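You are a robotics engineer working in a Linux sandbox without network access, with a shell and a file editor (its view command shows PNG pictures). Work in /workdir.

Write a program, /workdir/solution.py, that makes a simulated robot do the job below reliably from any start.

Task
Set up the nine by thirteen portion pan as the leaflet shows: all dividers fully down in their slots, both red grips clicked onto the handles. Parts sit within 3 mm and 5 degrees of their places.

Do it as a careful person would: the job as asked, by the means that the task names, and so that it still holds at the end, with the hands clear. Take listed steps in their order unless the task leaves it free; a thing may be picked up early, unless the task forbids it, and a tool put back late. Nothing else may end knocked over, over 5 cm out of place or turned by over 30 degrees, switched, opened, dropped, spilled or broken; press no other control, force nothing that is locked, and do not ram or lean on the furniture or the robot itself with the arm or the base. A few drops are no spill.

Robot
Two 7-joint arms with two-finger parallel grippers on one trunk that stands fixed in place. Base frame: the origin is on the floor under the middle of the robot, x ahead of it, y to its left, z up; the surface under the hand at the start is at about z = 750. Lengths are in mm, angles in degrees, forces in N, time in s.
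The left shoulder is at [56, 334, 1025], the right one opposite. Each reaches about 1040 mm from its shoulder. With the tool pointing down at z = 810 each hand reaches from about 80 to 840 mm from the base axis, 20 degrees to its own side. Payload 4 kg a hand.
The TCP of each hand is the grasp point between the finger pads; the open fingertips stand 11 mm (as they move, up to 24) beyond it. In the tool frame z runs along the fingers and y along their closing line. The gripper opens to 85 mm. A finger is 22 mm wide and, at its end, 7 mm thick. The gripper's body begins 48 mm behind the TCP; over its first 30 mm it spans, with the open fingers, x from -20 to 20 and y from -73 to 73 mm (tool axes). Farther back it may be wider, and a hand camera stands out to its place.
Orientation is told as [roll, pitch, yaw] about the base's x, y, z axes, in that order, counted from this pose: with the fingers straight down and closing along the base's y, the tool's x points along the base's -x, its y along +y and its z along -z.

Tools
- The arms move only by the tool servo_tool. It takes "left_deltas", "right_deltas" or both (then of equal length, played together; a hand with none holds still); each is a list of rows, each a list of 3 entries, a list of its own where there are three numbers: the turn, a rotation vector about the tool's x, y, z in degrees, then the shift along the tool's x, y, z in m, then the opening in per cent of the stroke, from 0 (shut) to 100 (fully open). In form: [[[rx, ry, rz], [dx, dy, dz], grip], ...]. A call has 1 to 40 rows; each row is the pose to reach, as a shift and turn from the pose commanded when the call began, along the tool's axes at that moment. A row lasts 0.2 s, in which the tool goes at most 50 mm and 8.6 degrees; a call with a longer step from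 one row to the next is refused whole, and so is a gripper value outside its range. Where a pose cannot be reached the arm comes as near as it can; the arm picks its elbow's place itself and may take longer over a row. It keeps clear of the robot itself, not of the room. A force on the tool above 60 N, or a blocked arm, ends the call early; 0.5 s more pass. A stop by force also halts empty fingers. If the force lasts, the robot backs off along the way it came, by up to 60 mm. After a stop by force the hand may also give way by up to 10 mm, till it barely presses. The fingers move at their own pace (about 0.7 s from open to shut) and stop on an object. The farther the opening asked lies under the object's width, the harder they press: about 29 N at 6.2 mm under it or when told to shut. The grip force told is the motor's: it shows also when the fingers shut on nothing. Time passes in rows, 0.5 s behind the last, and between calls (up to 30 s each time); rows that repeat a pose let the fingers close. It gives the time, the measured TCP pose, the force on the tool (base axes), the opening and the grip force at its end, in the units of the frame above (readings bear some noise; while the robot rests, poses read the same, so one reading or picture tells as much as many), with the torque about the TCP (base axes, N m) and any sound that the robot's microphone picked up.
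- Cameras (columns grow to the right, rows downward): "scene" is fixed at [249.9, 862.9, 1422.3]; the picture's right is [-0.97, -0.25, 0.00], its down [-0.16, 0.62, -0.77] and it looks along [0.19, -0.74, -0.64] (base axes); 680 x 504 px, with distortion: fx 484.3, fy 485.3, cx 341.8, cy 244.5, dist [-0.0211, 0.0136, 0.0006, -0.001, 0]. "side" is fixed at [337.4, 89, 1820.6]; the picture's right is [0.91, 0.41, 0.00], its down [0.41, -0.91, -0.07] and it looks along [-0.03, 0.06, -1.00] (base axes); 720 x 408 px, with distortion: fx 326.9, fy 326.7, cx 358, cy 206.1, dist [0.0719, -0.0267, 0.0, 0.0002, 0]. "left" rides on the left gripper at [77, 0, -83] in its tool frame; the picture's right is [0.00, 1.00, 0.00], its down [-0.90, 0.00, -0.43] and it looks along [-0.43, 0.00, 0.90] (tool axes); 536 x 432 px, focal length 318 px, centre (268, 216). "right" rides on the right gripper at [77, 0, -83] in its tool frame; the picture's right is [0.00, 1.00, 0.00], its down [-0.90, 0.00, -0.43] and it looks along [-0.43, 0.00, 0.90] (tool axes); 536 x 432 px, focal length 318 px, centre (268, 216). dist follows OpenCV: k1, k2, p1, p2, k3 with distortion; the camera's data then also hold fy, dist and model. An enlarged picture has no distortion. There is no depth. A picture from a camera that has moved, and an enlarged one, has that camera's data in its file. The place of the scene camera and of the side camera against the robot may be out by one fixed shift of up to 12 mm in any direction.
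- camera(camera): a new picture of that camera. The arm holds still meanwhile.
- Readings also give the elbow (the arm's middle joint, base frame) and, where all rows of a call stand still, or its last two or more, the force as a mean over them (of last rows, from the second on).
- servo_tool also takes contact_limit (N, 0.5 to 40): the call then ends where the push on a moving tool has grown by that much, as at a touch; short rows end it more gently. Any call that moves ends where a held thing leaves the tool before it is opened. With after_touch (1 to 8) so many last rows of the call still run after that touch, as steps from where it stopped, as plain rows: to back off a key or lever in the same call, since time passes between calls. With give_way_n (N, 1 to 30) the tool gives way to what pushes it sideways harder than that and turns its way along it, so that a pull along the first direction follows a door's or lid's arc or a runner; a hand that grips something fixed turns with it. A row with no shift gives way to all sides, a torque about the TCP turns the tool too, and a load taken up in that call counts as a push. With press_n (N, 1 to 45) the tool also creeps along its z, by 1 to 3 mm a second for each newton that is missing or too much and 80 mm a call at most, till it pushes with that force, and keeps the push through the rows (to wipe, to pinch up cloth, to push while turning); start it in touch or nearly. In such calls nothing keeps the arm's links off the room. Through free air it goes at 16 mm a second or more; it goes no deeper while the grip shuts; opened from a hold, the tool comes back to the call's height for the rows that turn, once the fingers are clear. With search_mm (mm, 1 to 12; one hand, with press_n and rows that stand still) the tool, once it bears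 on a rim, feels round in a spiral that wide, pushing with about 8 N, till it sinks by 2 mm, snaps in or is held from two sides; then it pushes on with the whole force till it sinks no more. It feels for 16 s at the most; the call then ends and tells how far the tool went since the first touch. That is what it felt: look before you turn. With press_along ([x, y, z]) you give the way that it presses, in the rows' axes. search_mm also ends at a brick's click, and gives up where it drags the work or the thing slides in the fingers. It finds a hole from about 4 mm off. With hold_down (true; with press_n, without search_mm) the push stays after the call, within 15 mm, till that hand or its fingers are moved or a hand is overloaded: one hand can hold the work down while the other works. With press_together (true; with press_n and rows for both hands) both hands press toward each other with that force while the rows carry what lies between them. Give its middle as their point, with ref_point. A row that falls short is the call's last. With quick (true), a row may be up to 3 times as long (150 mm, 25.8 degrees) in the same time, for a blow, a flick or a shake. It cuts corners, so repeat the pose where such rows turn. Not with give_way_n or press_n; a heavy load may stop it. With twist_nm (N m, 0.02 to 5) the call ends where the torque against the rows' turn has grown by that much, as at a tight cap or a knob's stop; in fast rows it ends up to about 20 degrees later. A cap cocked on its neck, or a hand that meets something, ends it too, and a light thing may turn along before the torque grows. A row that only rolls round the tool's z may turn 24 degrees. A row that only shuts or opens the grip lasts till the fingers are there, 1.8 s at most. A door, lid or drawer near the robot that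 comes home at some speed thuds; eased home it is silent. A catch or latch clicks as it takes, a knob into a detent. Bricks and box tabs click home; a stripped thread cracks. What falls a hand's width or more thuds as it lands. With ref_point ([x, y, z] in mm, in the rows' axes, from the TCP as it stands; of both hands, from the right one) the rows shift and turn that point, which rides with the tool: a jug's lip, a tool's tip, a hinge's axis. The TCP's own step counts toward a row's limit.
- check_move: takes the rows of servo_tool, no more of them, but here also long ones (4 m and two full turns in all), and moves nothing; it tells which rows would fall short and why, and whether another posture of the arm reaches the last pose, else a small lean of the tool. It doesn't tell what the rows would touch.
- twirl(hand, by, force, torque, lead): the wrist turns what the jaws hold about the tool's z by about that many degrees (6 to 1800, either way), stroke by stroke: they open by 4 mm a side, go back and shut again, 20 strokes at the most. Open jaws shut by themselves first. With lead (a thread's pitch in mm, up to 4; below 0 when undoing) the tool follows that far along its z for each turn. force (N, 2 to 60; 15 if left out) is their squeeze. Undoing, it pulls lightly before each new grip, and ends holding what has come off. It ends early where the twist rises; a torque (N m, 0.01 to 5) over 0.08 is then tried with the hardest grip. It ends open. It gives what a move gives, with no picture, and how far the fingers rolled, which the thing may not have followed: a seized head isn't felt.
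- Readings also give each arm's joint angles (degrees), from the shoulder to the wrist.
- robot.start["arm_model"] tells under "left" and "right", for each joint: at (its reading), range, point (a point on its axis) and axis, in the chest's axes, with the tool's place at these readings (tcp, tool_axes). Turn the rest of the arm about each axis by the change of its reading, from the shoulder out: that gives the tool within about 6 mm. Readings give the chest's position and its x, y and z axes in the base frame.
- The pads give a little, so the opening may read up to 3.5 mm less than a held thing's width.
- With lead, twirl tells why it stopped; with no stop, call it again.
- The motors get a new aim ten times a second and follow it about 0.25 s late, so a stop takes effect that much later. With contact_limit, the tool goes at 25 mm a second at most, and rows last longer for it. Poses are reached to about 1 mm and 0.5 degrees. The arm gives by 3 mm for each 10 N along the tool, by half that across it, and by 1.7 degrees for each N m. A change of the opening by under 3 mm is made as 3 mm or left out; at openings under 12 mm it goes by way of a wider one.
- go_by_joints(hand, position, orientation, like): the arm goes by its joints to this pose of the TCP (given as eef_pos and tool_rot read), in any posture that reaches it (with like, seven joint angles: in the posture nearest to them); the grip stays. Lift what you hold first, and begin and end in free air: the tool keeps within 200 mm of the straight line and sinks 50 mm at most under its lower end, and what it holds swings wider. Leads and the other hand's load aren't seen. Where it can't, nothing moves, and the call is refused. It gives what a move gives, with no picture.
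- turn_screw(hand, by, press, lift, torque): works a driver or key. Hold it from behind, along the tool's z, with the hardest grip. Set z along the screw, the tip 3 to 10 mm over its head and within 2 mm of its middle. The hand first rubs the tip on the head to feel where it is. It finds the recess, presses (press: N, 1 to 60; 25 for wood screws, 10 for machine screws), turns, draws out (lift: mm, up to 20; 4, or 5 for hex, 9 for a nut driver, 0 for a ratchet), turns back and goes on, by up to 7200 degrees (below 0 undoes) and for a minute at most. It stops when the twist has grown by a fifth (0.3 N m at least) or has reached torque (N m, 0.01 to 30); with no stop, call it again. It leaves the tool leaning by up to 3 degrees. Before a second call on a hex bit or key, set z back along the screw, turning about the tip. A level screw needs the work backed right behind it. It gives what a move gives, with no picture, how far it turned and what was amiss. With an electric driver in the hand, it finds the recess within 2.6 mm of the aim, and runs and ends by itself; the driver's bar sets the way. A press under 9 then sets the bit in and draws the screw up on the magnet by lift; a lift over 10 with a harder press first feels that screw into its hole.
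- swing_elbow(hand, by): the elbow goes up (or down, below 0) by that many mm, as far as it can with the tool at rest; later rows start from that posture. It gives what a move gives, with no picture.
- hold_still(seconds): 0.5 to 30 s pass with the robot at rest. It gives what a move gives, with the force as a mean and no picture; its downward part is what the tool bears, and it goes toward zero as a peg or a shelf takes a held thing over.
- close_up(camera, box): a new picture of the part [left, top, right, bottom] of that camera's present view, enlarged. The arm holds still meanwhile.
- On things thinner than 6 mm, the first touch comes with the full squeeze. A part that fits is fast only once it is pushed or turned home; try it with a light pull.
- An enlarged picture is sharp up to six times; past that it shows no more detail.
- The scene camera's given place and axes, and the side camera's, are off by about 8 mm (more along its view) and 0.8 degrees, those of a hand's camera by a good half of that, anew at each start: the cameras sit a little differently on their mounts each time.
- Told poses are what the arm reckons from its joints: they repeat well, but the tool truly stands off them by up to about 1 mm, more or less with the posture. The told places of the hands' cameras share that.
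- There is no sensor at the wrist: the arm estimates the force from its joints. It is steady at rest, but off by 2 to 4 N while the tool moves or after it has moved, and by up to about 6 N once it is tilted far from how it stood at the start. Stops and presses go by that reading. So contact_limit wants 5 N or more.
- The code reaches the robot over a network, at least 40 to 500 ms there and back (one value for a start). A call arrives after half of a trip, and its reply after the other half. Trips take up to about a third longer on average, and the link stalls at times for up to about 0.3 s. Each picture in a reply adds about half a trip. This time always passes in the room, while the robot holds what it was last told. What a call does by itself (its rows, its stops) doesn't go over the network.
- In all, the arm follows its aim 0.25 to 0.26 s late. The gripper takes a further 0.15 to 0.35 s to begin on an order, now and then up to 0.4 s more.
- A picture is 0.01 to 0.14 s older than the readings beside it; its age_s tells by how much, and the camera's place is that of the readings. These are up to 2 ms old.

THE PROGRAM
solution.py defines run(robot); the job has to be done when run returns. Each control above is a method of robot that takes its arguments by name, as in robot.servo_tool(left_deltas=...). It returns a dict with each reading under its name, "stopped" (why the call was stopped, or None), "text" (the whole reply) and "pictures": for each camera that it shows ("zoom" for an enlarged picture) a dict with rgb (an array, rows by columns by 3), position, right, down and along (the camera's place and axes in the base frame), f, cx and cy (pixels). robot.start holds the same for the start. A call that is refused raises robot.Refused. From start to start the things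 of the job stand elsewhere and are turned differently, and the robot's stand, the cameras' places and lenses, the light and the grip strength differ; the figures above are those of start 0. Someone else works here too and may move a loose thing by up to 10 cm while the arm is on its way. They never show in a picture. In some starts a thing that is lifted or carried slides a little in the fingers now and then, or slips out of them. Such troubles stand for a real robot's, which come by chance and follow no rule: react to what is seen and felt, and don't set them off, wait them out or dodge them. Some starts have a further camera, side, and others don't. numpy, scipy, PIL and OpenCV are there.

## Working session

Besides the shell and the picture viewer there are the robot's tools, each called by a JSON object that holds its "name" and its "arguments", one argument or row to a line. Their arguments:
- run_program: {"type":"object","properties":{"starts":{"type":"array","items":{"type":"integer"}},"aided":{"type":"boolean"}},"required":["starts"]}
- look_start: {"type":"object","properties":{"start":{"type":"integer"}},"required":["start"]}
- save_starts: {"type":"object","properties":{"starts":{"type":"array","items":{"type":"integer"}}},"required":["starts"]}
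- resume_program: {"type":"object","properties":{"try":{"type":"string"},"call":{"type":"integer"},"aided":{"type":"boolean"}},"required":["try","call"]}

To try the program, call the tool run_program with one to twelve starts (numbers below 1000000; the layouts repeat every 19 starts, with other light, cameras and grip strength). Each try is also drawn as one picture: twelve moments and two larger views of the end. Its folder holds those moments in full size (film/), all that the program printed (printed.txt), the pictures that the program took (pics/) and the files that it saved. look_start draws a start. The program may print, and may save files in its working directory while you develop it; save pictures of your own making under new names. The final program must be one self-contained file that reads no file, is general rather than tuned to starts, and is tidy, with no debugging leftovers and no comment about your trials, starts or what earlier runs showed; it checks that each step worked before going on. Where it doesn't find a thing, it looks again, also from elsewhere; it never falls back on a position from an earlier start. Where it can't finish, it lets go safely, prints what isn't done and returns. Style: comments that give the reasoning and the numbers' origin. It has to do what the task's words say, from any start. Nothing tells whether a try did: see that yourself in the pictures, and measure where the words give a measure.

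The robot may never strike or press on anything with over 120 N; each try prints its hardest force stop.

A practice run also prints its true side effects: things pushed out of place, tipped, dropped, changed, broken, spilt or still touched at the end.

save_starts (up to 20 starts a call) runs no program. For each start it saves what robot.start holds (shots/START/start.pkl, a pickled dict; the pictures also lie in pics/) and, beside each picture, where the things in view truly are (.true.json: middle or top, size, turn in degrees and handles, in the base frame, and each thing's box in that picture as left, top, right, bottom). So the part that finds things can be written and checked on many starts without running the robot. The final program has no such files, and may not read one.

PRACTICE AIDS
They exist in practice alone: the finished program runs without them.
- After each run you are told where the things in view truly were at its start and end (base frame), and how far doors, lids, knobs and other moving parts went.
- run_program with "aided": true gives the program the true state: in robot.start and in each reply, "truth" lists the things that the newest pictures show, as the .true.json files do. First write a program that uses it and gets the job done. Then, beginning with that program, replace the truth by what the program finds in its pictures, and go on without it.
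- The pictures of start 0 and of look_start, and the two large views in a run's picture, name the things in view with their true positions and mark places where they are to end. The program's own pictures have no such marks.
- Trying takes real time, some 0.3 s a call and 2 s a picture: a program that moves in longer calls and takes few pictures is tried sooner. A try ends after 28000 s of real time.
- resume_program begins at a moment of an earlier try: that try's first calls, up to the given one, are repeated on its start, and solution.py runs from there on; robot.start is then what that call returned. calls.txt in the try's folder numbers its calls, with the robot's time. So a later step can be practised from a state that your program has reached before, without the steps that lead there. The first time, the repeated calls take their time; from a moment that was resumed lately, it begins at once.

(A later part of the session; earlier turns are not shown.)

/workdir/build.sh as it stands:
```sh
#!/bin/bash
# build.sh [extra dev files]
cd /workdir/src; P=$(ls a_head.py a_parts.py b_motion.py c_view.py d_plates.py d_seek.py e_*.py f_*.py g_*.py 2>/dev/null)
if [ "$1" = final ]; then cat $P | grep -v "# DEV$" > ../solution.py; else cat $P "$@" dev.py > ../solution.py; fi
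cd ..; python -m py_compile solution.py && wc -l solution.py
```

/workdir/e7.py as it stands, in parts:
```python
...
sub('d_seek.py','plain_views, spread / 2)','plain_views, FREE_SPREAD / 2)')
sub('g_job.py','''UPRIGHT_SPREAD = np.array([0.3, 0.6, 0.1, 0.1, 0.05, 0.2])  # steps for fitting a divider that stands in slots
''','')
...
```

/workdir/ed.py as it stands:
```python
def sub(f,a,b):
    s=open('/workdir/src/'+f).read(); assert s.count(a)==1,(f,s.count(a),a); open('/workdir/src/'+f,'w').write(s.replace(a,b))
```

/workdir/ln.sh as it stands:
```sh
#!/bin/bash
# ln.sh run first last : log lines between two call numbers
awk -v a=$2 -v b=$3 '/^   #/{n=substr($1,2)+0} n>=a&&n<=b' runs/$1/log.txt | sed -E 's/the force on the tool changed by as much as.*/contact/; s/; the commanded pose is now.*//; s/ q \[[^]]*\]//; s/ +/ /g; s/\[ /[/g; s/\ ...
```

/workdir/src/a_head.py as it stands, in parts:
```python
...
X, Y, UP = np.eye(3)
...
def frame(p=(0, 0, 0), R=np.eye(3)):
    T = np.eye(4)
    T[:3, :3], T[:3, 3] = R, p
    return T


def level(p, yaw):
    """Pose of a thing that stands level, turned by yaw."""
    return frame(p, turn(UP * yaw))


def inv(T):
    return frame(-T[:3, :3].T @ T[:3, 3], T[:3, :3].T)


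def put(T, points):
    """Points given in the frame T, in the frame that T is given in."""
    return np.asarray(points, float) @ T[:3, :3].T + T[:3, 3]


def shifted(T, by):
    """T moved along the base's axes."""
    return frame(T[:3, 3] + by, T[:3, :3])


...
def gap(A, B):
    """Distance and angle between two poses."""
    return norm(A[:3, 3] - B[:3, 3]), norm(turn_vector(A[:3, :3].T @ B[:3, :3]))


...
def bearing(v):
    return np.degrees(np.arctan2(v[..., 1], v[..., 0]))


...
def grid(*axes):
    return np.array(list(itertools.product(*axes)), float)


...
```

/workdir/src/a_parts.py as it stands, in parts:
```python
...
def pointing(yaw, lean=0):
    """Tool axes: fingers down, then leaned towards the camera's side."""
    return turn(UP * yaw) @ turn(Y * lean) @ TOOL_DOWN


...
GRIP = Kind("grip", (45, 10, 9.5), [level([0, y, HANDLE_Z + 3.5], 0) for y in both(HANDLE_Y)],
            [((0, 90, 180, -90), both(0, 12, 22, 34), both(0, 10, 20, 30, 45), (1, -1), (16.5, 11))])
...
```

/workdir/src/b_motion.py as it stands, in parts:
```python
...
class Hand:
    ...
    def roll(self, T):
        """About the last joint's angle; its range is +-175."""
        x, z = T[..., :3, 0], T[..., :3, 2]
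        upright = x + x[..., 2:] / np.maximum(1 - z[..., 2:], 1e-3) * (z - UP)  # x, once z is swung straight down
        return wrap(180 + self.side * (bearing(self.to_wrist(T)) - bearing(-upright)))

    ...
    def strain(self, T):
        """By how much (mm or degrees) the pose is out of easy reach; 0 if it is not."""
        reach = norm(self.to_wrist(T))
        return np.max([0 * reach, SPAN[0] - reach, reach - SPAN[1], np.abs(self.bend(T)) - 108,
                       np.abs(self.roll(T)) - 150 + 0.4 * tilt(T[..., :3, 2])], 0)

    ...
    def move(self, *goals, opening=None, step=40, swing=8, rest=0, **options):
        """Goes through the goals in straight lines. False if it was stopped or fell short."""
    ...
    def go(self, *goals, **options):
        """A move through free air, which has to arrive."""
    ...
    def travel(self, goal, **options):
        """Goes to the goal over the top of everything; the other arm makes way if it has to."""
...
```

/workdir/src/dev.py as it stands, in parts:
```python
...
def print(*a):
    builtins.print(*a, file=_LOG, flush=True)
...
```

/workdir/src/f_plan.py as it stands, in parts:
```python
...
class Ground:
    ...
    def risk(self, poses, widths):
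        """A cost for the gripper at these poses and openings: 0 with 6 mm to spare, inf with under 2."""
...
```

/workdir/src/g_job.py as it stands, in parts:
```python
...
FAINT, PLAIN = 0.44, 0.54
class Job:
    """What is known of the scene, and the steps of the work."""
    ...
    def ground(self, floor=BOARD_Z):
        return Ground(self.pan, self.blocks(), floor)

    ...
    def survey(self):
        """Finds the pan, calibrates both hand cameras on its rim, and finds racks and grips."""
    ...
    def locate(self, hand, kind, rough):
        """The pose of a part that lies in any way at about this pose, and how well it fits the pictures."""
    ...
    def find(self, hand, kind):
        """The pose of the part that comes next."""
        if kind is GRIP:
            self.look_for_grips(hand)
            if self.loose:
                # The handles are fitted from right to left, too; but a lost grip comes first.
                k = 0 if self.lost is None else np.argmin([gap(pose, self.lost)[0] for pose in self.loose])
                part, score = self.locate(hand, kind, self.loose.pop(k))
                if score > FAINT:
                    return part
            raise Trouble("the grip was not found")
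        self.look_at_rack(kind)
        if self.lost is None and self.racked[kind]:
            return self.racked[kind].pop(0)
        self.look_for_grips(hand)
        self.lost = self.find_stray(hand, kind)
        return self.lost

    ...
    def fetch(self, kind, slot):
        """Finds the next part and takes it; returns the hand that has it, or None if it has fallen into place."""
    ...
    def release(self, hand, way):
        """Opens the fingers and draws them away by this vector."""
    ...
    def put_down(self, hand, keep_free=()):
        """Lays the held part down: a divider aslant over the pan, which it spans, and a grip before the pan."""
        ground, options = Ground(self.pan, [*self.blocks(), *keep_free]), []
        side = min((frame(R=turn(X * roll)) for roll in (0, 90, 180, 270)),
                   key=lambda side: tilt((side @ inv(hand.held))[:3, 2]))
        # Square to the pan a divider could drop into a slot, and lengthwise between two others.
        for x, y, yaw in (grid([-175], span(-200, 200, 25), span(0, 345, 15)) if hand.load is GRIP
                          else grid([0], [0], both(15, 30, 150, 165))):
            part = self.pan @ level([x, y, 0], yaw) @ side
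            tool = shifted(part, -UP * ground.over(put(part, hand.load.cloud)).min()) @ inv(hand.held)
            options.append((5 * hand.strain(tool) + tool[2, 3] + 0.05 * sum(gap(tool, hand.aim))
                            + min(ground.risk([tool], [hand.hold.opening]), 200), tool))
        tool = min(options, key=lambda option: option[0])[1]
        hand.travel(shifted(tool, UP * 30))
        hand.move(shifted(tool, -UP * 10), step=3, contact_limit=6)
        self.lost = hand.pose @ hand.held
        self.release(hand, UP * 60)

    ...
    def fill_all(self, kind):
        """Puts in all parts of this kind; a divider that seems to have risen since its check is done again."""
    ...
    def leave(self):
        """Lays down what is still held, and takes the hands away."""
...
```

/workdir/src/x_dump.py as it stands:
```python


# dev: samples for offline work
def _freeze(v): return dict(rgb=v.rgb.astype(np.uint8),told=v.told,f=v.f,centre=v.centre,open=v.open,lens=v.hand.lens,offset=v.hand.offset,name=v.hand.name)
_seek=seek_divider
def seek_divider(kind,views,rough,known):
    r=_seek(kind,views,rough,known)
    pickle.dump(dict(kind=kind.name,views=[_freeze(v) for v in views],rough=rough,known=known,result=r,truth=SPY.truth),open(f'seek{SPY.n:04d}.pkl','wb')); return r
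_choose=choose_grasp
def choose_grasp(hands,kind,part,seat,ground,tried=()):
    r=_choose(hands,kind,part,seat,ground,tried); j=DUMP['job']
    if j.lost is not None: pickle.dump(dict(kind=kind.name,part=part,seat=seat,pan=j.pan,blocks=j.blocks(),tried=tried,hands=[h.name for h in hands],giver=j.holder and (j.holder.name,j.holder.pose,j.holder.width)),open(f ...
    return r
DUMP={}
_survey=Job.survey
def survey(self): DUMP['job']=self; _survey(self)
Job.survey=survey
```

View /workdir/v/a.png

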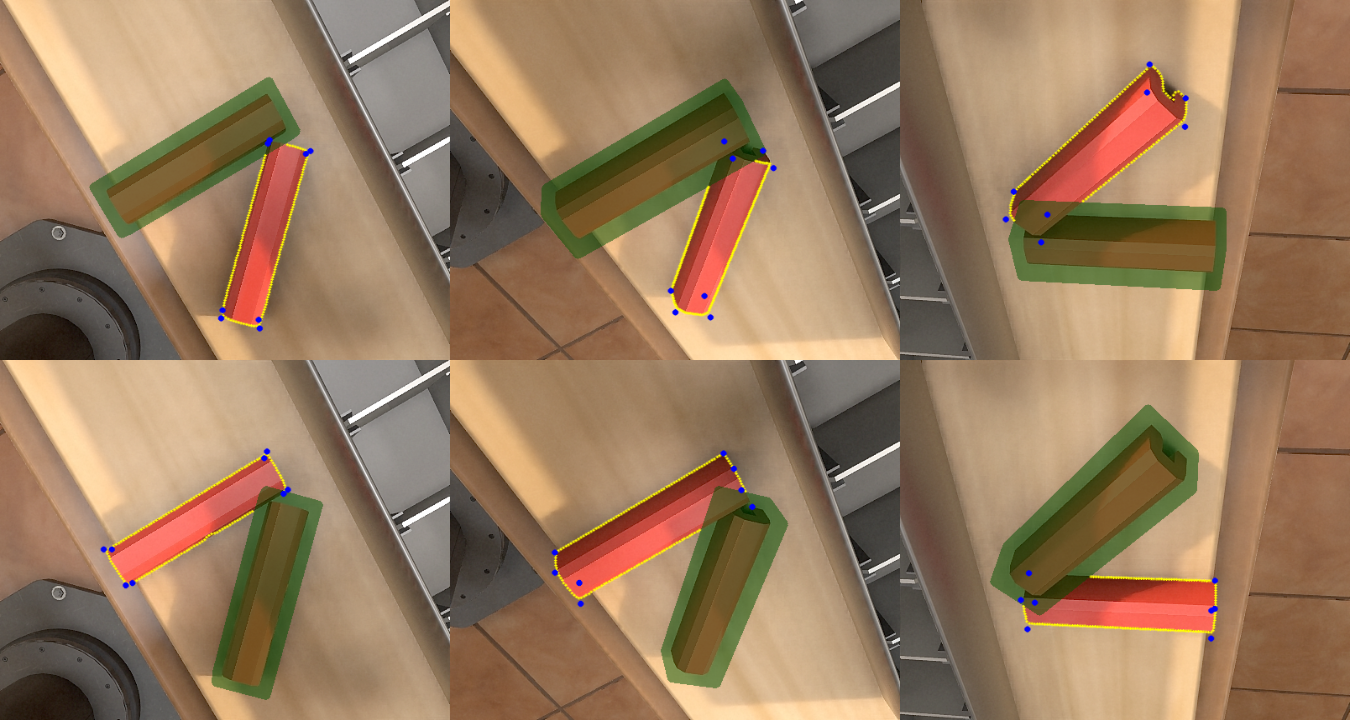

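```bash
cd /workdir && cat > /tmp/e.py <<'EOF'
from ed import sub
sub('g_job.py','''            options.append((5 * hand.strain(tool) + tool[2, 3] + 0.05 * sum(gap(tool, hand.aim))
                            + min(ground.risk([tool], [hand.hold.opening]), 200), tool))
''','''            crowding = sum(max(0, 110 - gap(part, grip)[0]) for grip in self.loose)  # a grip's length and a finger
            options.append((5 * hand.strain(tool) + tool[2, 3] + 0.05 * sum(gap(tool, hand.aim)) + crowding
                            + min(ground.risk([tool], [hand.hold.opening]), 200), tool))
''')
sub('g_job.py','''                part, score = self.locate(hand, kind, self.loose.pop(k))
                if score > FAINT:
''','''                rough = self.loose.pop(k)
                part, score = self.locate(hand, kind, rough)
                if score > FAINT and gap(part, rough)[0] < 100:
''')
EOF
python /tmp/e.py; cat > src/x_pair.py <<'EOF'


# dev: only the grips, after one has been pushed against the other
def run(robot):
    job = Job(robot); job.survey()
    rng=np.random.default_rng(int(robot.start['pictures']['left']['rgb'].sum()))
    try:
        hand=job.fetch(GRIP,GRIP.slots[0])
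        other,_=job.locate(hand.other,GRIP,job.loose.pop(0))
        other=level(other[:3,3],bearing(other[:3,0]))
        mode=MODES[int(rng.integers(len(MODES)))]
        opts=[]
        for s,flip,e in grid((-1,1),(0,180),(-1,1)):
            dx,dy,yaw=mode
            part=other@level([dx*e,dy*s,0],yaw*s*e+flip)
            tool=part@inv(hand.held)
            x=put(inv(job.pan),put(part,GRIP.corners))[:,0]
            opts.append((hand.strain(tool)+max(0,x.max()+135)+max(0,-222-x.min())+0.01*abs(hand.roll(tool)),tool,part,s))
        c,tool,part,s=min(opts,key=lambda o:o[0]); print('PAIR',mode,c)
        hand.travel(shifted(tool,UP*30)); hand.move(shifted(tool,-UP*3),step=3,contact_limit=6); job.release(hand,UP*60)
        if mode[1]>20:
            way=-other[:3,1]*s
            R=min((pointing(bearing(way)+a) for a in (90,-90)),key=lambda R:abs(hand.roll(frame(part[:3,3],R))))
            T=frame(part[:3,3]-way*25+UP*20,R)
            hand.travel(shifted(T,UP*40),opening=0); hand.go(T,step=10); hand.go(shifted(T,way*(8+mode[1]-20-mode[2]*0.7+1)),step=3); hand.go(shifted(hand.aim,UP*60-way*5),step=10)
        job.lost=None; job.tried=[]
        job.fill_all(GRIP)
        print("grips done")
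    except Trouble as trouble:
        print("Stopped",trouble)
    job.leave()
MODES=[(0,42,0),(30,42,0),(0,42,0),(0,50,20),(92,0,0)]
EOF
cat src/dev.py | sed -n 1,47p; ./build.sh x_dump.py x_pair.py
```

```text
# ======== development harness ========
import builtins, pickle, time, traceback
_LOG = open('log.txt', 'w')
def print(*a):
    builtins.print(*a, file=_LOG, flush=True)
np.set_printoptions(legacy="1.25", precision=1, suppress=True, linewidth=200)
class Spy:
    def __init__(s, robot):
        s.r = robot; s.start = robot.start; s.Refused = robot.Refused; s.n = 0; s.truth = robot.start.get('truth'); s.f = open('replies.pkl', 'wb'); s.hook = None
        pickle.dump(robot.start, s.f)
    def __getattr__(s, name):
        def call(**kw):
            if s.hook: s.hook(s, name, kw)
            try: o = getattr(s.r, name)(**kw)
            except s.Refused as e:
                print('   REFUSED', name, e); pickle.dump(('refused', name, str(e)), s.f); raise
            s.n += 1
            keep = dict(o)
            if name not in ('camera', 'close_up'): keep['pictures'] = {}
            pickle.dump((s.n, name, kw, keep), s.f); s.f.flush()
            if o.get('truth') is not None and name in ('camera', 'close_up'): s.truth = o['truth']
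            h = kw.get('hand') or kw.get('camera') or ('left' if 'left_deltas' in kw else 'right')
            extra = [l[:160] for l in o['text'].split('\n') if not l.startswith(('left', 'right', 'chest', 'time_s'))]
            if name in ('servo_tool', 'go_by_joints'):
                opt = {k: v for k, v in kw.items() if k in ('contact_limit', 'press_n', 'give_way_n')}
                print(f"   #{s.n} {o['time_s']:.0f}s {h[0]} {name[:2]}", np.array(o[h + '_eef_pos']), np.round(o[h + '_tool_rot']).astype(int), 'F', np.round(o[h + '_wrist_force']).astype(int), 'w', o[h + '_grip_width'], 'q', np.round(o[h + '_joint angles']).astype(int), opt or '', extra or '')
            elif name == 'check_move': print(f"   #{s.n} check {h[0]}", extra)
            else: print(f"   #{s.n} {name} {h}", kw.get('box', ''), [l for l in extra if 'heard' in l] or '')
            return o
        return call
def truth_near(kind, part):
    ts = [t for t in (SPY.truth or []) if kind.name in t['name'] and 'holder' not in t['name']]
    if not ts: return ''
    t = min(ts, key=lambda t: norm(t['centre'] - part[:3, 3]))
    return 'err %s tilt %s' % (np.round(part[:3, 3] - t['centre']).astype(int), t['tilt'])
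_run = run
SPY = None
def run(robot):
    global SPY
    SPY = Spy(robot); t = time.process_time()
    if 'dev_setup' in globals(): dev_setup(SPY)
    try: _run(SPY)
    except Exception: print(traceback.format_exc()); builtins.print(traceback.format_exc()[-600:])
    builtins.print(''.join(l for l in open('log.txt') if 'again' in l or l.startswith(('Stopped','All nine')))[-900:])
    print('cpu', round(time.process_time() - t))
2335 solution.py
```

```bash
cd /workdir && cat build.sh key.sh; grep -n "^def run\|^_run" solution.py
```

```text
#!/bin/bash
# build.sh [extra dev files]
cd /workdir/src; P=$(ls a_head.py a_parts.py b_motion.py c_view.py d_plates.py d_seek.py e_*.py f_*.py g_*.py 2>/dev/null)
if [ "$1" = final ]; then cat $P | grep -v "# DEV$" > ../solution.py; else cat $P "$@" dev.py > ../solution.py; fi
cd ..; python -m py_compile solution.py && wc -l solution.py
#!/bin/bash
# key.sh run [from] [to]: key lines, each with the last call number before it
awk '/^   #/{n=$1} /^(CHECK|SEEN|PICK|DRAG|HELD|PASS|FORCED|CAUGHT|Trace|Stopped|clicks)|again|Error/{print n, $0}' runs/$1/log.txt | sed -E "s/ divider//; s/'//g; s/; trying again/ !!/; s/ +/ /g; s/\[ /[/g; s/ \]/]/g; s/: / /g; s/,//g" | grep -v -E "PICK (long|short) .* 79[23].[0-9]?\] .roll 0" | sed -n "${2:-1},${3:-200}p" | cut -c1-130
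2229:def run(robot):
2260:def run(robot):
2326:_run = run
2328:def run(robot):
```

{"name": "run_program", "arguments": {
  "starts": [136,137,138,139,140,141],
  "aided": true
}}

```text
start 136: the program ran to its end; ended at 654 s after 230 calls; force stops 0; side effects: none; picture: runs/026_start136/film.png
truly, at the start (base frame, mm): portion pan middle [450.0, 94.0, 789.0], turned -90.0 degrees; long divider middle [400.0, 427.0, 793.0], turned 0.0 degrees; long divider middle [400.0, 387.0, 793.0], turned 0.0 degrees; long divider middle [400.0, 347.0, 793.0], turned 0.0 degrees; short divider middle [342.0, -156.0, 793.0], turned 0.0 degrees; short divider middle [342.0, -186.0, 793.0], turned 0.0 degrees; short divider middle [342.0, -216.0, 793.0], turned 0.0 degrees; short divider middle [342.0, -246.0, 793.0], turned 0.0 degrees; short divider middle [342.0, -276.0, 793.0], turned 0.0 degrees; short divider middle [343.0, -306.0, 793.0], turned 0.0 degrees; silicone grip middle [240.0, 180.0, 771.0], turned 140.0 degrees; silicone grip middle [253.0, 5.0, 771.0], turned 137.0 degrees; short divider holder middle [342.0, -231.0, 773.0], turned -90.0 degrees; pan leaflet middle [744.0, 179.0, 883.0], turned -85.0 degrees; beech pastry board middle [400.0, 72.0, 756.0], turned -90.0 degrees; long divider holder middle [400.0, 387.0, 773.0], turned -90.0 degrees
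truly, at the end (base frame, mm): portion pan middle [450.0, 94.0, 789.0], turned -90.0 degrees; long divider middle [400.0, 427.0, 793.0], turned 0.0 degrees; long divider middle [400.0, 387.0, 793.0], turned 0.0 degrees; long divider middle [400.0, 347.0, 793.0], turned 0.0 degrees; short divider middle [342.0, -156.0, 793.0], turned 0.0 degrees; short divider middle [342.0, -186.0, 793.0], turned 0.0 degrees; short divider middle [343.0, -216.0, 793.0], turned 0.0 degrees; short divider middle [343.0, -246.0, 793.0], turned 0.0 degrees; short divider middle [343.0, -276.0, 793.0], turned 0.0 degrees; short divider middle [343.0, -306.0, 793.0], turned 0.0 degrees; silicone grip middle [450.0, 294.0, 812.0], turned 90.0 degrees; silicone grip middle [451.0, -106.0, 812.0], turned 90.0 degrees; plastic measure middle [460.0, -584.0, 753.0], turned 178.0 degrees; long divider holder middle [400.0, 387.0, 773.0], turned -90.0 degrees; plastic measure middle [640.0, -560.0, 752.0], turned 10.0 degrees; plastic measure middle [620.0, -692.0, 753.0], turned -5.0 degrees
the grip was not found; trying again

start 137: the program ran to its end; ended at 136 s after 63 calls; force stops 0; side effects: none; picture: runs/026_start137/film.png
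truly, at the start (base frame, mm): portion pan middle [599.0, -41.0, 789.0], turned -90.0 degrees; long divider middle [549.0, 292.0, 793.0], turned 0.0 degrees; long divider middle [549.0, 252.0, 793.0], turned 0.0 degrees; long divider middle [549.0, 212.0, 793.0], turned 0.0 degrees; short divider middle [491.0, -291.0, 793.0], turned 0.0 degrees; short divider middle [491.0, -321.0, 793.0], turned 0.0 degrees; short divider middle [491.0, -351.0, 793.0], turned 0.0 degrees; short divider middle [491.0, -381.0, 793.0], turned 0.0 degrees; short divider middle [491.0, -411.0, 793.0], turned 0.0 degrees; short divider middle [491.0, -441.0, 793.0], turned 0.0 degrees; silicone grip middle [397.0, 99.0, 771.0], turned -16.0 degrees; silicone grip middle [448.0, -135.0, 771.0], turned 13.0 degrees; short divider holder middle [491.0, -366.0, 773.0], turned -90.0 degrees; long divider holder middle [549.0, 252.0, 773.0], turned -90.0 degrees; beech pastry board middle [549.0, -63.0, 756.0], turned -90.0 degrees
truly, at the end (base frame, mm): portion pan middle [599.0, -41.0, 789.0], turned -90.0 degrees; long divider middle [549.0, 292.0, 793.0], turned 0.0 degrees; long divider middle [549.0, 252.0, 793.0], turned 0.0 degrees; long divider middle [549.0, 212.0, 793.0], turned 0.0 degrees; short divider middle [491.0, -291.0, 793.0], turned 0.0 degrees; short divider middle [491.0, -321.0, 793.0], turned 0.0 degrees; short divider middle [491.0, -351.0, 793.0], turned 0.0 degrees; short divider middle [491.0, -381.0, 793.0], turned 0.0 degrees; short divider middle [491.0, -411.0, 793.0], turned 0.0 degrees; short divider middle [491.0, -441.0, 793.0], turned 0.0 degrees; silicone grip middle [397.0, 99.0, 771.0], turned -16.0 degrees; silicone grip middle [431.0,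 56.0, 771.0], turned 164.0 degrees; short divider holder middle [491.0, -366.0, 773.0], turned -90.0 degrees; plastic measure middle [610.0, -734.0, 753.0], turned 178.0 degrees
Stopped the right hand did not get to [453.  51. 789.]

start 138: the program ran to its end; ended at 314 s after 126 calls; force stops 0; side effects: none; picture: runs/026_start138/film.png
truly, at the start (base frame, mm): portion pan middle [498.0, 202.0, 789.0], turned -89.0 degrees; long divider middle [444.0, 535.0, 793.0], turned 1.0 degrees; long divider middle [445.0, 495.0, 793.0], turned 1.0 degrees; long divider middle [445.0, 455.0, 793.0], turned 1.0 degrees; short divider middle [394.0, -49.0, 793.0], turned 1.0 degrees; short divider middle [394.0, -79.0, 793.0], turned 1.0 degrees; short divider middle [394.0, -109.0, 793.0], turned 1.0 degrees; short divider middle [395.0, -139.0, 793.0], turned 1.0 degrees; short divider middle [395.0, -169.0, 793.0], turned 1.0 degrees; short divider middle [396.0, -199.0, 793.0], turned 1.0 degrees; silicone grip middle [317.0, 246.0, 771.0], turned -44.0 degrees; silicone grip middle [302.0, 56.0, 771.0], turned -176.0 degrees; long divider holder middle [445.0, 495.0, 773.0], turned -89.0 degrees; short divider holder middle [395.0, -124.0, 773.0], turned -89.0 degrees; beech pastry board middle [449.0, 180.0, 756.0], turned -89.0 degrees; pan leaflet middle [773.0, 181.0, 883.0], turned -97.0 degrees
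truly, at the end (base frame, mm): portion pan middle [499.0, 202.0, 789.0], turned -89.0 degrees; long divider middle [444.0, 535.0, 793.0], turned 1.0 degrees; long divider middle [445.0, 495.0, 793.0], turned 1.0 degrees; long divider middle [445.0, 455.0, 793.0], turned 1.0 degrees; short divider middle [394.0, -49.0, 793.0], turned 1.0 degrees; short divider middle [394.0, -79.0, 793.0], turned 1.0 degrees; short divider middle [394.0, -109.0, 793.0], turned 1.0 degrees; short divider middle [395.0, -139.0, 793.0], turned 1.0 degrees; short divider middle [395.0, -169.0, 793.0], turned 1.0 degrees; short divider middle [396.0, -199.0, 793.0], turned 1.0 degrees; silicone grip middle [497.0, 402.0, 812.0], turned -89.0 degrees; silicone grip middle [501.0, 2.0, 812.0], turned 91.0 degrees; long divider holder middle [445.0, 495.0, 773.0], turned -89.0 degrees; plastic measure middle [510.0, -534.0, 753.0], turned 178.0 degrees; plastic measure middle [670.0, -642.0, 753.0], turned -5.0 degrees; plastic measure middle [690.0, -511.0, 752.0], turned 10.0 degrees

start 139: the program ran to its end; ended at 108 s after 51 calls; force stops 0; side effects: none; picture: runs/026_start139/film.png
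truly, at the start (base frame, mm): portion pan middle [595.0, 34.0, 789.0], turned -90.0 degrees; long divider middle [547.0, 368.0, 793.0], turned 0.0 degrees; long divider middle [547.0, 328.0, 793.0], turned 0.0 degrees; long divider middle [547.0, 288.0, 793.0], turned 0.0 degrees; short divider middle [486.0, -215.0, 793.0], turned 0.0 degrees; short divider middle [485.0, -245.0, 793.0], turned 0.0 degrees; short divider middle [485.0, -275.0, 793.0], turned 0.0 degrees; short divider middle [485.0, -305.0, 793.0], turned 0.0 degrees; short divider middle [485.0, -335.0, 793.0], turned 0.0 degrees; short divider middle [485.0, -365.0, 793.0], turned 0.0 degrees; silicone grip middle [386.0, 135.0, 771.0], turned 17.0 degrees; silicone grip middle [418.0, -19.0, 771.0], turned -59.0 degrees; short divider holder middle [485.0, -290.0, 773.0], turned -90.0 degrees; long divider holder middle [547.0, 328.0, 773.0], turned -90.0 degrees; beech pastry board middle [545.0, 13.0, 756.0], turned -90.0 degrees; pan leaflet middle [898.0, 11.0, 883.0], turned -87.0 degrees
truly, at the end (base frame, mm): portion pan middle [595.0, 34.0, 789.0], turned -90.0 degrees; long divider middle [547.0, 368.0, 793.0], turned 0.0 degrees; long divider middle [547.0, 328.0, 793.0], turned 0.0 degrees; long divider middle [547.0, 288.0, 793.0], turned 0.0 degrees; short divider middle [486.0, -215.0, 793.0], turned 0.0 degrees; short divider middle [485.0, -245.0, 793.0], turned 0.0 degrees; short divider middle [485.0, -275.0, 793.0], turned 0.0 degrees; short divider middle [485.0, -305.0, 793.0], turned 0.0 degrees; short divider middle [485.0, -335.0, 793.0], turned 0.0 degrees; short divider middle [485.0, -365.0, 793.0], turned 0.0 degrees; silicone grip middle [386.0, 135.0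, 771.0], turned 17.0 degrees; silicone grip middle [427.0, -108.0, 771.0], turned -55.0 degrees; plastic measure middle [610.0, -684.0, 753.0], turned 178.0 degrees; long divider holder middle [547.0, 328.0, 773.0], turned -90.0 degrees; short divider holder middle [485.0, -290.0, 773.0], turned -90.0 degrees
Stopped the fingers missed the grip

start 140: the program ran to its end; ended at 316 s after 132 calls; force stops 0; side effects: none; picture: runs/026_start140/film.png
truly, at the start (base frame, mm): portion pan middle [498.0, 48.0, 789.0], turned -89.0 degrees; long divider middle [443.0, 380.0, 793.0], turned 1.0 degrees; long divider middle [444.0, 340.0, 793.0], turned 1.0 degrees; long divider middle [444.0, 300.0, 793.0], turned 1.0 degrees; short divider middle [393.0, -204.0, 793.0], turned 1.0 degrees; short divider middle [393.0, -234.0, 793.0], turned 1.0 degrees; short divider middle [393.0, -264.0, 793.0], turned 1.0 degrees; short divider middle [394.0, -294.0, 793.0], turned 1.0 degrees; short divider middle [394.0, -324.0, 793.0], turned 1.0 degrees; short divider middle [395.0, -354.0, 793.0], turned 1.0 degrees; silicone grip middle [275.0, 124.0, 771.0], turned 1.0 degrees; silicone grip middle [294.0, -141.0, 771.0], turned -128.0 degrees; long divider holder middle [444.0, 340.0, 773.0], turned -89.0 degrees; beech pastry board middle [448.0, 25.0, 756.0], turned -89.0 degrees; short divider holder middle [394.0, -279.0, 773.0], turned -89.0 degrees; pan leaflet middle [787.0, 37.0, 883.0], turned -92.0 degrees
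truly, at the end (base frame, mm): portion pan middle [498.0, 48.0, 789.0], turned -89.0 degrees; long divider middle [443.0, 380.0, 793.0], turned 1.0 degrees; long divider middle [444.0, 340.0, 793.0], turned 1.0 degrees; long divider middle [444.0, 300.0, 793.0], turned 1.0 degrees; short divider middle [393.0, -204.0, 793.0], turned 1.0 degrees; short divider middle [393.0, -234.0, 793.0], turned 1.0 degrees; short divider middle [394.0, -264.0, 793.0], turned 1.0 degrees; short divider middle [394.0, -294.0, 793.0], turned 1.0 degrees; short divider middle [394.0, -324.0, 793.0], turned 1.0 degrees; short divider middle [395.0, -354.0, 793.0], turned 1.0 degrees; silicone grip middle [496.0, 248.0, 812.0], turned 91.0 degrees; silicone grip middle [501.0, -152.0, 812.0], turned -89.0 degrees; plastic measure middle [510.0, -684.0, 753.0], turned 178.0 degrees; long divider holder middle [444.0, 340.0, 773.0], turned -89.0 degrees; plastic measure middle [690.0, -660.0, 752.0], turned 10.0 degrees; plastic measure middle [670.0, -792.0, 753.0], turned -5.0 degrees

start 141: the program ran to its end; ended at 358 s after 139 calls; force stops 0; side effects: none; picture: runs/026_start141/film.png
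truly, at the start (base frame, mm): portion pan middle [446.0, 0.0, 789.0], turned -90.0 degrees; long divider middle [396.0, 333.0, 793.0], turned 0.0 degrees; long divider middle [396.0, 293.0, 793.0], turned 0.0 degrees; long divider middle [396.0, 253.0, 793.0], turned 0.0 degrees; short divider middle [338.0, -250.0, 793.0], turned 0.0 degrees; short divider middle [338.0, -280.0, 793.0], turned 0.0 degrees; short divider middle [338.0, -310.0, 793.0], turned 0.0 degrees; short divider middle [338.0, -340.0, 793.0], turned 0.0 degrees; short divider middle [338.0, -370.0, 793.0], turned 0.0 degrees; short divider middle [338.0, -400.0, 793.0], turned 0.0 degrees; silicone grip middle [222.0, 71.0, 771.0], turned -11.0 degrees; silicone grip middle [241.0, -101.0, 771.0], turned -159.0 degrees; pan leaflet middle [726.0, 9.0, 883.0], turned -82.0 degrees; long divider holder middle [396.0, 293.0, 773.0], turned -90.0 degrees; beech pastry board middle [396.0, -22.0, 756.0], turned -90.0 degrees; short divider holder middle [338.0, -325.0, 773.0], turned -90.0 degrees
truly, at the end (base frame, mm): portion pan middle [447.0, 0.0, 789.0], turned -90.0 degrees; long divider middle [396.0, 333.0, 793.0], turned 0.0 degrees; long divider middle [396.0, 293.0, 793.0], turned 0.0 degrees; long divider middle [396.0, 253.0, 793.0], turned 0.0 degrees; short divider middle [338.0, -250.0, 793.0], turned 0.0 degrees; short divider middle [338.0, -280.0, 793.0], turned 0.0 degrees; short divider middle [338.0, -310.0, 793.0], turned 0.0 degrees; short divider middle [338.0, -340.0, 793.0], turned 0.0 degrees; short divider middle [338.0, -370.0, 793.0], turned 0.0 degrees; short divider middle [338.0, -400.0, 793.0], turned 0.0 degrees; silicone grip middle [447.0, -200.0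, 812.0], turned -90.0 degrees; silicone grip middle [446.0, 200.0, 812.0], turned -90.0 degrees; plastic measure middle [460.0, -734.0, 753.0], turned 178.0 degrees; plastic measure middle [640.0, -710.0, 752.0], turned 10.0 degrees; short divider holder middle [338.0, -325.0, 773.0], turned -90.0 degrees; long divider holder middle [396.0, 293.0, 773.0], turned -90.0 degrees
```

```bash
cd /workdir && for s in 136 137 138 139 140 141; do echo == $s; grep PAIR runs/026_start$s/log.txt; ./key.sh 026_start$s; done; tail -12 runs/026_start139/log.txt | cut -c1-200
```

```text
== 136
PAIR (0, 42, 0) 0.16103196128495909
#44 SEEN grip [-198. -89.3 10.4] x [-0.7 -0.7 0.] z [0. -0. 1.] 0.69 err [0 0 1] tilt 0
#44 PICK grip right [253. 4.9 772.4] {roll 0 along 0 lean 0 depth 16.5 skew 0}
#62 SEEN grip [-210. 86.4 8.4] x [0.6 0.8 -0.] z [-0. 0. 1.] 0.95 err [0 1 -1] tilt 0
#82 SEEN grip [-199.4 78.2 8.6] x [-0.7 -0.8 0.] z [0. -0. 1.] 0.93 err [0 0 0] tilt 0
#82 DRAG right [0.1 -0.8 37.] 0 [13.6 -24.5 0.]
#102 SEEN grip [-193.8 73.2 8.5] x [-0.7 -0.7 0.] z [-0. 0. 1.] 0.91 err [0 0 -1] tilt 0
#102 DRAG right [0.2 0.3 37.] 0 [19.1 -6. 0.]
#123 SEEN grip [-192.4 73. 8.5] x [-0.7 -0.7 0.] z [0. -0. 1.] 0.93 err [0 1 0] tilt 0
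#123 DRAG left [0.2 -0.3 37.] 0 [37. 15.3 0.]
#141 SEEN grip [-178.9 79.5 12.4] x [-0.3 -0.3 0.9] z [-1. 0.2 -0.2] 0.42 err [5 3 3] tilt 0
#141 the grip was not found !!
#152 SEEN grip [-183.7 75.2 8.3] x [-0.7 -0.7 0.] z [0. 0. 1.] 0.93 err [0 0 -1] tilt 0
#152 DRAG left [0. 0. 37.] 0 [-13.4 -41.9 0.]
#170 SEEN grip [-187.4 55.3 8.3] x [0.7 0.7 -0.] z [0. -0. 1.] 0.93 err [0 0 -1] tilt 0
#170 PICK grip left [263.1 150.3 770.3] {roll 0 along 22 lean 0 depth 11 skew 0}
#182 clicks 1 -2.08177370047747
#189 CHECK [0.9 -0.2 -1.5] [0. -0.1 -0.1] 0.85 err [0 1 -2] tilt 0
#201 SEEN grip [-215. 89.8 8.9] x [-0.7 -0.8 0.] z [0. 0. 1.] 0.92 err [1 0 0] tilt 0
#201 PICK grip left [235.5 184.5 770.9] {roll 0 along 0 lean 0 depth 11 skew -15}
#213 clicks 0 8.365470151850332
#220 CHECK [-4.9 1. 3.5] [-8.1 6.3 -0.2] 0.95 err [1 1 -1] tilt 10
== 137
PAIR (30, 42, 0) 0.27211848784662207
#41 SEEN grip [-152.2 -94.2 8.5] x [0.2 -1. 0.] z [0. 0. 1.] 0.7 err [0 0 0] tilt 0
#41 PICK grip right [448.4 -135.1 770.5] {roll 0 along 0 lean 0 depth 11 skew 15}
#53 SEEN grip [-202.3 139.8 7.] x [-0.3 -1. 0.] z [0. -0. 1.] 0.88 err [0 0 -2] tilt 0
#62 Stopped the right hand did not get to [453. 51. 789.]
== 138
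PAIR (92, 0, 0) 57.415005902377374
#46 SEEN grip [-198.7 -144.1 8.2] x [-0.1 1. -0.] z [-0. 0. 1.] 0.74 err [0 -1 -1] tilt 0
#46 PICK grip left [301.9 55.1 770.2] {roll 0 along 0 lean 0 depth 16.5 skew 0}
#59 SEEN grip [-181. 46.2 8.2] x [-0.7 -0.7 0.] z [-0. 0. 1.] 0.72 err [0 0 -1] tilt 0
#75 SEEN grip [-202.3 -110. 7.6] x [-0.2 -1. 0.] z [-0. 0. 1.] 0.79 err [0 0 -1] tilt 0
#75 PICK grip left [297.9 88.7 769.6] {roll 0 along 0 lean 0 depth 16.5 skew 0}
#87 clicks 1 -2.070138753881224
#94 CHECK [-0.4 0. -1.5] [-0. 0.2 -0.1] 0.77 err [0 0 -2] tilt 0
#106 SEEN grip [-181.2 46.6 7.7] x [-0.7 -0.7 0.] z [-0. 0. 1.] 0.75 err [0 0 -1] tilt 0
#106 PICK grip left [316.8 245.8 769.7] {roll 0 along -12 lean 0 depth 11 skew 0}
#118 clicks 1 -8.205421205831158
#125 CHECK [0.6 0.9 -1.5] [-0. -0.1 -0.2] 0.74 err [0 0 -2] tilt 0
== 139
#42 SEEN grip [-177.2 -53.3 9.5] x [-0.9 -0.5 0.] z [-0. 0. 1.] 0.76 err [-1 0 1] tilt 0
#42 PICK grip right [417.4 -18.7 771.5] {roll 0 along 0 lean 0 depth 16.5 skew 0}
#49 Stopped the fingers missed the grip
== 140
PAIR (30, 42, 0) 0.28896880697462907
#42 SEEN grip [-206.5 -184.9 9.3] x [0.8 -0.6 -0.] z [0. -0. 1.] 0.72 err [0 -1 0] tilt 0
#42 PICK grip right [293.5 -141.6 771.3] {roll 0 along 0 lean 0 depth 16.5 skew 0}
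#57 SEEN grip [-221.7 80.2 7.1] x [0. -1. 0.] z [-0. 0. 1.] 0.88 err [-1 -1 -2] tilt 0
#76 SEEN grip [-195. 45.2 9.1] x [0. -1. 0.] z [0.1 0. 1.] 0.72 err [0 0 0] tilt 0
#76 PICK grip right [301.7 88.5 771.1] {roll 0 along 34 lean 0 depth 11 skew 0}
#88 clicks 0 -1.0604870683280296
#95 CHECK [0.7 0.1 0.2] [0. 0.1 -0.3] 0.73 err [-1 -1 -1] tilt 0
#110 SEEN grip [-223. 79. 7.5] x [0. -1. 0.] z [-0. -0. 1.] 0.8 err [-1 -1 -2] tilt 0
#110 PICK grip left [274.3 123.3 769.5] {roll 0 along 0 lean 0 depth 16.5 skew 0}
#123 clicks 1 -8.344931543942494
#130 CHECK [-0.3 -0.6 -0.6] [3.3 0.2 -0.2] 0.72 err [-1 -1 -1] tilt 0
== 141
PAIR (30, 42, 0) 0.15181350064478125
#45 SEEN grip [-205.1 -100.4 8.5] x [-0.4 0.9 -0.] z [0. 0. 1.] 0.7 err [1 -2 -1] tilt 0
#45 PICK grip right [241.6 -102.9 770.5] {roll 0 along 0 lean 0 depth 16.5 skew 0}
#62 SEEN grip [-223.6 72.2 7.7] x [0.2 1. 0.] z [-0. 0. 1.] 0.87 err [0 -1 -1] tilt 0
#81 SEEN grip [-229. 71.4 8.9] x [-0.2 -1. 0.] z [0. 0. 1.] 0.9 err [0 -2 0] tilt 0
#81 PICK grip right [217.4 69.2 770.9] {roll 0 along 34 lean 0 depth 11 skew 0}
#93 clicks 0 -1.9690250485009528
#100 CHECK [0.6 0.3 0.2] [0. -0.7 0.2] 0.72 err [1 -1 -1] tilt 0
#118 SEEN grip [-204.5 96.5 7.8] x [0.1 1. -0.] z [-0. 0. 1.] 0.78 err [0 0 -1] tilt 0
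#118 PICK grip left [242.3 95.5 769.8] {roll 0 along 0 lean 0 depth 16.5 skew 0}
#130 clicks 1 -1.8890667563359784
#137 CHECK [-0.6 0.3 -2.] [0. -0.1 -0.3] 0.85 err [0 -1 -2] tilt 0
   #43 93s r se [416.  -16.7 844.1] [   2   -1 -149] F [-2 -1  0] w 34.1 q [ 19  42 -38  95  33  55 -39]  
   #44 close_up right [125, 94, 411, 325] 
last look [-0.7 -0.3 -0. ] 0.81
   #45 94s r se [417.1 -16.9 824.9] [   2   -1 -149] F [-1  0  2] w 33.5 q [ 19  44 -38  96  36  53 -41]  
   #46 96s r se [417.3 -18.2 788.4] [   2   -1 -149] F [-1 -1  0] w 33.5 q [ 21  48 -35  98  38  48 -43] {'contact_limit': 7} 
   #47 98s r se [417.4 -18.2 788.5] [   2   -1 -149] F [-1 -2  0] w 0.0 q [ 21  48 -35  98  38  48 -43]  
   #48 99s r se [417.4 -18.2 788.5] [   2   -1 -149] F [-1 -2  0] w 34.1 q [ 21  48 -35  98  38  48 -43]  
   #49 100s r se [417.6 -16.6 838.8] [   2    0 -149] F [-1 -2  1] w 34.1 q [ 19  43 -38  96  34  55 -40]  
Stopped the fingers missed the grip
   #50 103s l se [ 420.6  599.7 1059.6] [   0    0 -180] F [-1 -1  0] w 85.2 q [-57  22 -30  79  11  81  27]  
   #51 108s r se [ 419.7 -601.  1060. ] [  0   0 180] F [ 0 -1  0] w 34.1 q [-59  23 -33  79  12  82  26]  
cpu 10
```

```bash
cd /workdir && ./ln.sh 026_start136 83 90 130; ./ln.sh 026_start136 153 160 130;  ./ln.sh 026_start136 202 230 150
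```

```text
 #83 229s l [419.6 600.8 1059.6] [0 0 -180] F [0 -1 -1] w 85.1 
 #84 236s r [251. 171.6 867.3] [0 0 -41] F [1 0 0] w 0.0 
 #85 237s r [250.9 171.7 827.5] [0 0 -41] F [2 1 -1] w 0.0 
 #86 240s r [250.8 172.2 804.5] [0 0 -41] F [0 1 1] w 0.0 cl6 ["stopped in row 14 (right hand): contact
 #87 242s r [250.8 172.3 804.1] [0 0 -41] F [-1 -2 10] w 0.0 {'press_n': 10} 
 #88 244s r [266.5 150.2 806.6] [1 1 -41] F [1 5 14] w 0.0 {'press_n': 10} 
 #89 246s r [265.4 146.3 857. ] [0 0 -41] F [1 1 0] w 0.0 
 #90 247s r [267. 150. 866.3] [1 1 -41] F [2 1 -1] w 0.0 
 #153 453s l [266.3 171.2 866.7] [0 0 132] F [1 -1 1] w 0.0 
 #154 454s l [266.9 171.1 826.7] [0 0 132] F [0 0 0] w 0.0 
 #155 458s l [266.6 170.8 804.8] [0 0 132] F [0 -1 1] w 0.0 cl6 ["stopped in row 14 (left hand): contact
 #156 459s l [266.6 170.8 804.5] [0 0 132] F [-1 0 9] w 0.0 {'press_n': 10} 
 #157 462s l [253.2 127.6 804.3] [0 0 132] F [3 5 10] w 0.0 {'press_n': 10} 
 #158 463s l [252.4 125.8 862.5] [0 0 132] F [0 -2 0] w 0.0 
 #159 467s l [386.2 124. 1031.8] [0 25 -180] F [0 0 0] w 84.8 
 #160 camera left 
pan moved [-0.2 -0. ] 0.03
 #202 585s l [250.6 172.6 846.1] [-15 -1 -131] F [0 -2 0] w 37.3 
 #203 close_up left [126, 94, 410, 323] 
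last look [0.1 -0.1 0. ] 0.88
 #204 587s l [245.6 176.3 823.1] [-16 -1 -131] F [0 -3 0] w 37.3 
 #205 589s l [239.1 182.1 793. ] [-16 -1 -131] F [0 -1 -1] w 37.3 cl7 
 #206 590s l [239.1 182.1 793.3] [-15 0 -131] F [0 -1 0] w 20.0 
 #207 592s l [239.2 181.7 876.2] [-15 0 -131] F [0 -1 -2] w 20.0 
 #208 595s l [451.2 295. 871.5] [0 0 -180] F [0 -2 -1] w 20.0 
 #209 close_up left [96, 120, 439, 397] 
in hand [-2.3 -0.7 5.2] [0. 3.9 0. ] 0.72 err [3 1 4] tilt 17
 #210 598s l [450. 294.4 847.4] [0 -4 -180] F [-1 -2 4] w 20.9 
 #211 close_up left [90, 116, 440, 398] 
in hand [-3.4 -0.2 -0.2] [0. -2.8 -0.2] 0.6 err [7 1 4] tilt 16
 #212 600s l [446.6 295. 843.2] [0 -2 -180] F [2 1 7] w 20.3 
 #213 604s l [446.7 294.8 838.6] [0 -2 180] F [0 0 2] w 20.3 cl28 ["stopped in row 18 (left hand): contact
clicks 0 8.365470151850332
 #214 close_up left [83, 105, 447, 398] 
in hand [4.9 0.1 -2.1] [0. -3.6 -0.1] 0.8 err [2 1 1] tilt 12
 #215 606s l [444.8 293.4 837.9] [0 -2 -180] F [1 -2 -1] w 34.4 
 #216 607s l [444.8 293.4 898.7] [0 -2 -180] F [0 -2 -1] w 34.4 
 #217 610s l [523.3 293.7 972.3] [0 -26 180] F [2 0 -1] w 84.8 
 #218 close_up left [153, 54, 379, 235] 
 #219 616s l [377. 277.9 972.6] [-7 -26 31] F [0 -3 0] w 84.8 
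 #220 close_up left [158, 47, 395, 238] 
CHECK [-4.9 1. 3.5] [-8.1 6.3 -0.2] 0.95 err [1 1 -1] tilt 10
 #221 622s l [420.3 600.3 1059.4] [0 0 180] F [-1 -1 0] w 84.8 
 #222 628s l [425.9 294.3 900.2] [0 0 30] F [0 -2 0] w 0.0 
 #223 632s l [425.8 295.1 854.2] [0 0 30] F [0 -1 2] w 0.0 cl8 ["stopped in row 13 (left hand): contact
 #224 636s l [426.2 295.1 854. ] [0 0 30] F [-1 -1 3] w 0.0 cl30 ["stopped in row 15 (left hand): contact
PRESS left -25 8.5
 #225 637s l [427.1 296.2 903.3] [0 0 30] F [2 0 -1] w 0.0 
 #226 638s l [451. 295.3 899.9] [0 0 30] F [1 -2 0] w 0.0 
 #227 642s l [451.3 295. 851.1] [0 0 30] F [0 -1 5] w 0.0 cl8 
 #228 647s l [452.2 295. 844.8] [0 0 30] F [0 -1 3] w 0.0 cl30 ['heard: snap', "stopped in row 21 (left hand): contact
PRESS left 0 -0.7
 #229 648s l [451.2 294.9 895.2] [0 0 30] F [1 -2 0] w 0.0 
grips done
 #230 654s l [419.1 599.4 1060.9] [0 0 180] F [0 -2 0] w 0.0 
cpu 61
```

```bash
cd /workdir && ./key.sh 025_start131 1 14; grep -n "" runs/025_start131/log.txt | sed -n '/#66 /,/#100 /p' | grep -v "camera\|close_up" | cut -c1-170
```

```text
#42 FORCED DROP row 10 of 17
#43 a long slipped out of the left hand !!
#61 SEEN long [27.9 88.5 37.9] x [0.4 -0.9 -0.2] z [0.9 0.4 0.1] 0.84 err [2 2 -1] tilt 85
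#61 PICK long left [624.5 183.6 799.9] {roll 90 along 0 lean 0 depth 11 skew 0}
#78 HELD [2.4 -0.3 0.8] [0.2 0.3 0.2] 0.84 err [1 3 0] tilt 76
#78 PASS right {roll 0 along -47 lean 10 depth 25 skew 15}
#79 the other arm is in the way of the right one !!
#94 HELD [0.4 -0.1 0.3] [-0.3 0.1 -0.1] 0.84 err [1 2 0] tilt 76
#94 PASS right {roll 0 along -62 lean 5 depth 25 skew 15}
#95 the other arm is in the way of the right one !!
#115 SEEN long [-0.7 0.6 54.5] x [-0.9 -0.5 -0.] z [-0.5 0.9 0.] 0.85 err [2 1 0] tilt 90
#115 PICK long left [596. 95.5 816.5] {roll 0 along 0 lean 0 depth 25 skew -30}
#310 FORCED DROP row 4 of 6
#311 a short slipped out of the right hand !!
81:   #66 143s l se [625.  181.1 811.5] [ -6 -11 113] F [1 0 0] w 46.1 q [  5  58 -34  68  42  71  22]  
82:   #67 146s l se [624.1 181.3 887.3] [ -6 -11 113] F [ 2  0 -3] w 46.1 q [  5  53 -37  64  40  80  26] {'contact_limit': 20} 
83:   #68 check l ['every row is in reach']
84:   #69 153s l se [568.6  94.5 911. ] [ -15    0 -120] F [-1  1 -1] w 46.1 q [ 20  54 -14  50  11  92 -91]  
85:   #70 158s r se [ 545.2  -85.1 1105.4] [-41   5 172] F [-2  0 -1] w 85.3 q [-11  21 -24  86 -34  61  -3]  
87:   #72 161s r se [ 475.4  -61.5 1106.1] [   0   46 -120] F [ 2  0 -2] w 85.3 q [-21   5 -37 108 -44  40  71]  
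89:   #74 165s r se [ 347.2   41.7 1057.5] [ 55   9 -77] F [-2  0  1] w 85.3 q [-39 -34 -88 122  10  14  26]  
91:   #76 170s r se [ 418.7 -601.4 1059.7] [   0    0 -180] F [0 0 1] w 85.3 q [-35  19   3  80  -2  81  39]  
92:   #77 177s r se [ 433.1    3.8 1121.7] [ 32 -12 -29] F [-2 -1  0] w 85.3 q [  7   5 -38  98   6  44 108]  
94:HELD [ 2.4 -0.3  0.8] [0.2 0.3 0.2] 0.84 err [1 3 0] tilt 76
95:PASS right {'roll': 0, 'along': -47, 'lean': 10, 'depth': 25, 'skew': 15}
96:   #79 186s r se [ 418.5 -602.  1059.9] [  0   0 180] F [0 2 2] w 85.3 q [-36  19   1  80   0  80  38]  
97:the other arm is in the way of the right one; trying again
98:   #80 190s l se [ 450.4  450.3 1060.6] [   0    0 -180] F [2 0 0] w 45.7 q [-37  16 -26  87   7  78  10]  
99:   #81 195s r se [ 531.6   64.9 1034. ] [  0  25 180] F [-2  1  0] w 85.3 q [ 39  32 -17  72  32  64 -64]  
101:pan moved [-0.4 -0.2] 0.07
102:   #83 201s r se [ 417.5 -603.7 1060. ] [   0    0 -180] F [-1  2  0] w 85.3 q [-37  19   1  80   0  80  38]  
103:   #84 check l ['every row is in reach']
104:   #85 206s l se [567.8  91.4 909.4] [ -14    0 -120] F [ 0  1 -2] w 45.7 q [ 21  53 -14  51  11  91 -91]  
105:   #86 210s r se [ 544.7  -87.6 1104.9] [-41   5 172] F [-2 -1  0] w 85.3 q [ -6  20 -17  86 -37  62   0]  
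107:   #88 214s r se [ 474.6  -64.2 1105.3] [   0   46 -120] F [-1  2  0] w 85.3 q [-13   4 -29 109 -46  41  73]  
109:   #90 218s r se [ 346.5   40.5 1057. ] [ 55   9 -77] F [-1  2  2] w 85.3 q [-38 -32 -90 123  18  14  18]  
111:   #92 224s r se [ 421.8 -602.  1059.6] [   0    0 -180] F [ 0 -1 -1] w 85.3 q [-32  20   8  80  -3  81  40]  
112:   #93 230s r se [ 432.7    3.2 1121.5] [ 32 -12 -29] F [-2 -2 -2] w 85.3 q [ 13   4 -30  98   4  44 110]  
114:HELD [ 0.4 -0.1  0.3] [-0.3  0.1 -0.1] 0.84 err [1 2 0] tilt 76
115:PASS right {'roll': 0, 'along': -62, 'lean': 5, 'depth': 25, 'skew': 15}
116:   #95 239s r se [ 422.1 -601.8 1059.8] [   0    0 -180] F [ 0  3 -1] w 85.3 q [-32  20   8  80  -3  81  40]  
117:the other arm is in the way of the right one; trying again
118:   #96 241s l se [594.6  94.3 858.2] [   0    0 -150] F [-1  0  0] w 45.7 q [ 13  49 -22  70  19  64 -66]  
119:   #97 245s l se [595.   94.4 828.4] [   0    0 -150] F [1 0 1] w 45.7 q [ 13  51 -21  72  19  60 -67] {'contact_limit': 6} ["stopped in row 13 (left hand): the force
120:   #98 246s l se [595.   94.4 828.3] [   0    0 -150] F [2 1 0] w 60.1 q [ 13  51 -21  72  19  60 -67]  
121:   #99 247s l se [594.4  95.1 887.9] [   0    0 -150] F [1 0 0] w 60.1 q [ 13  47 -22  68  17  68 -65]  
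122:   #100 250s l se [ 531.2  125.  1033.4] [   0   26 -180] F [ 0  0 -1] w 85.0 q [ 10  17 -28  97  29  50 -51]  
```

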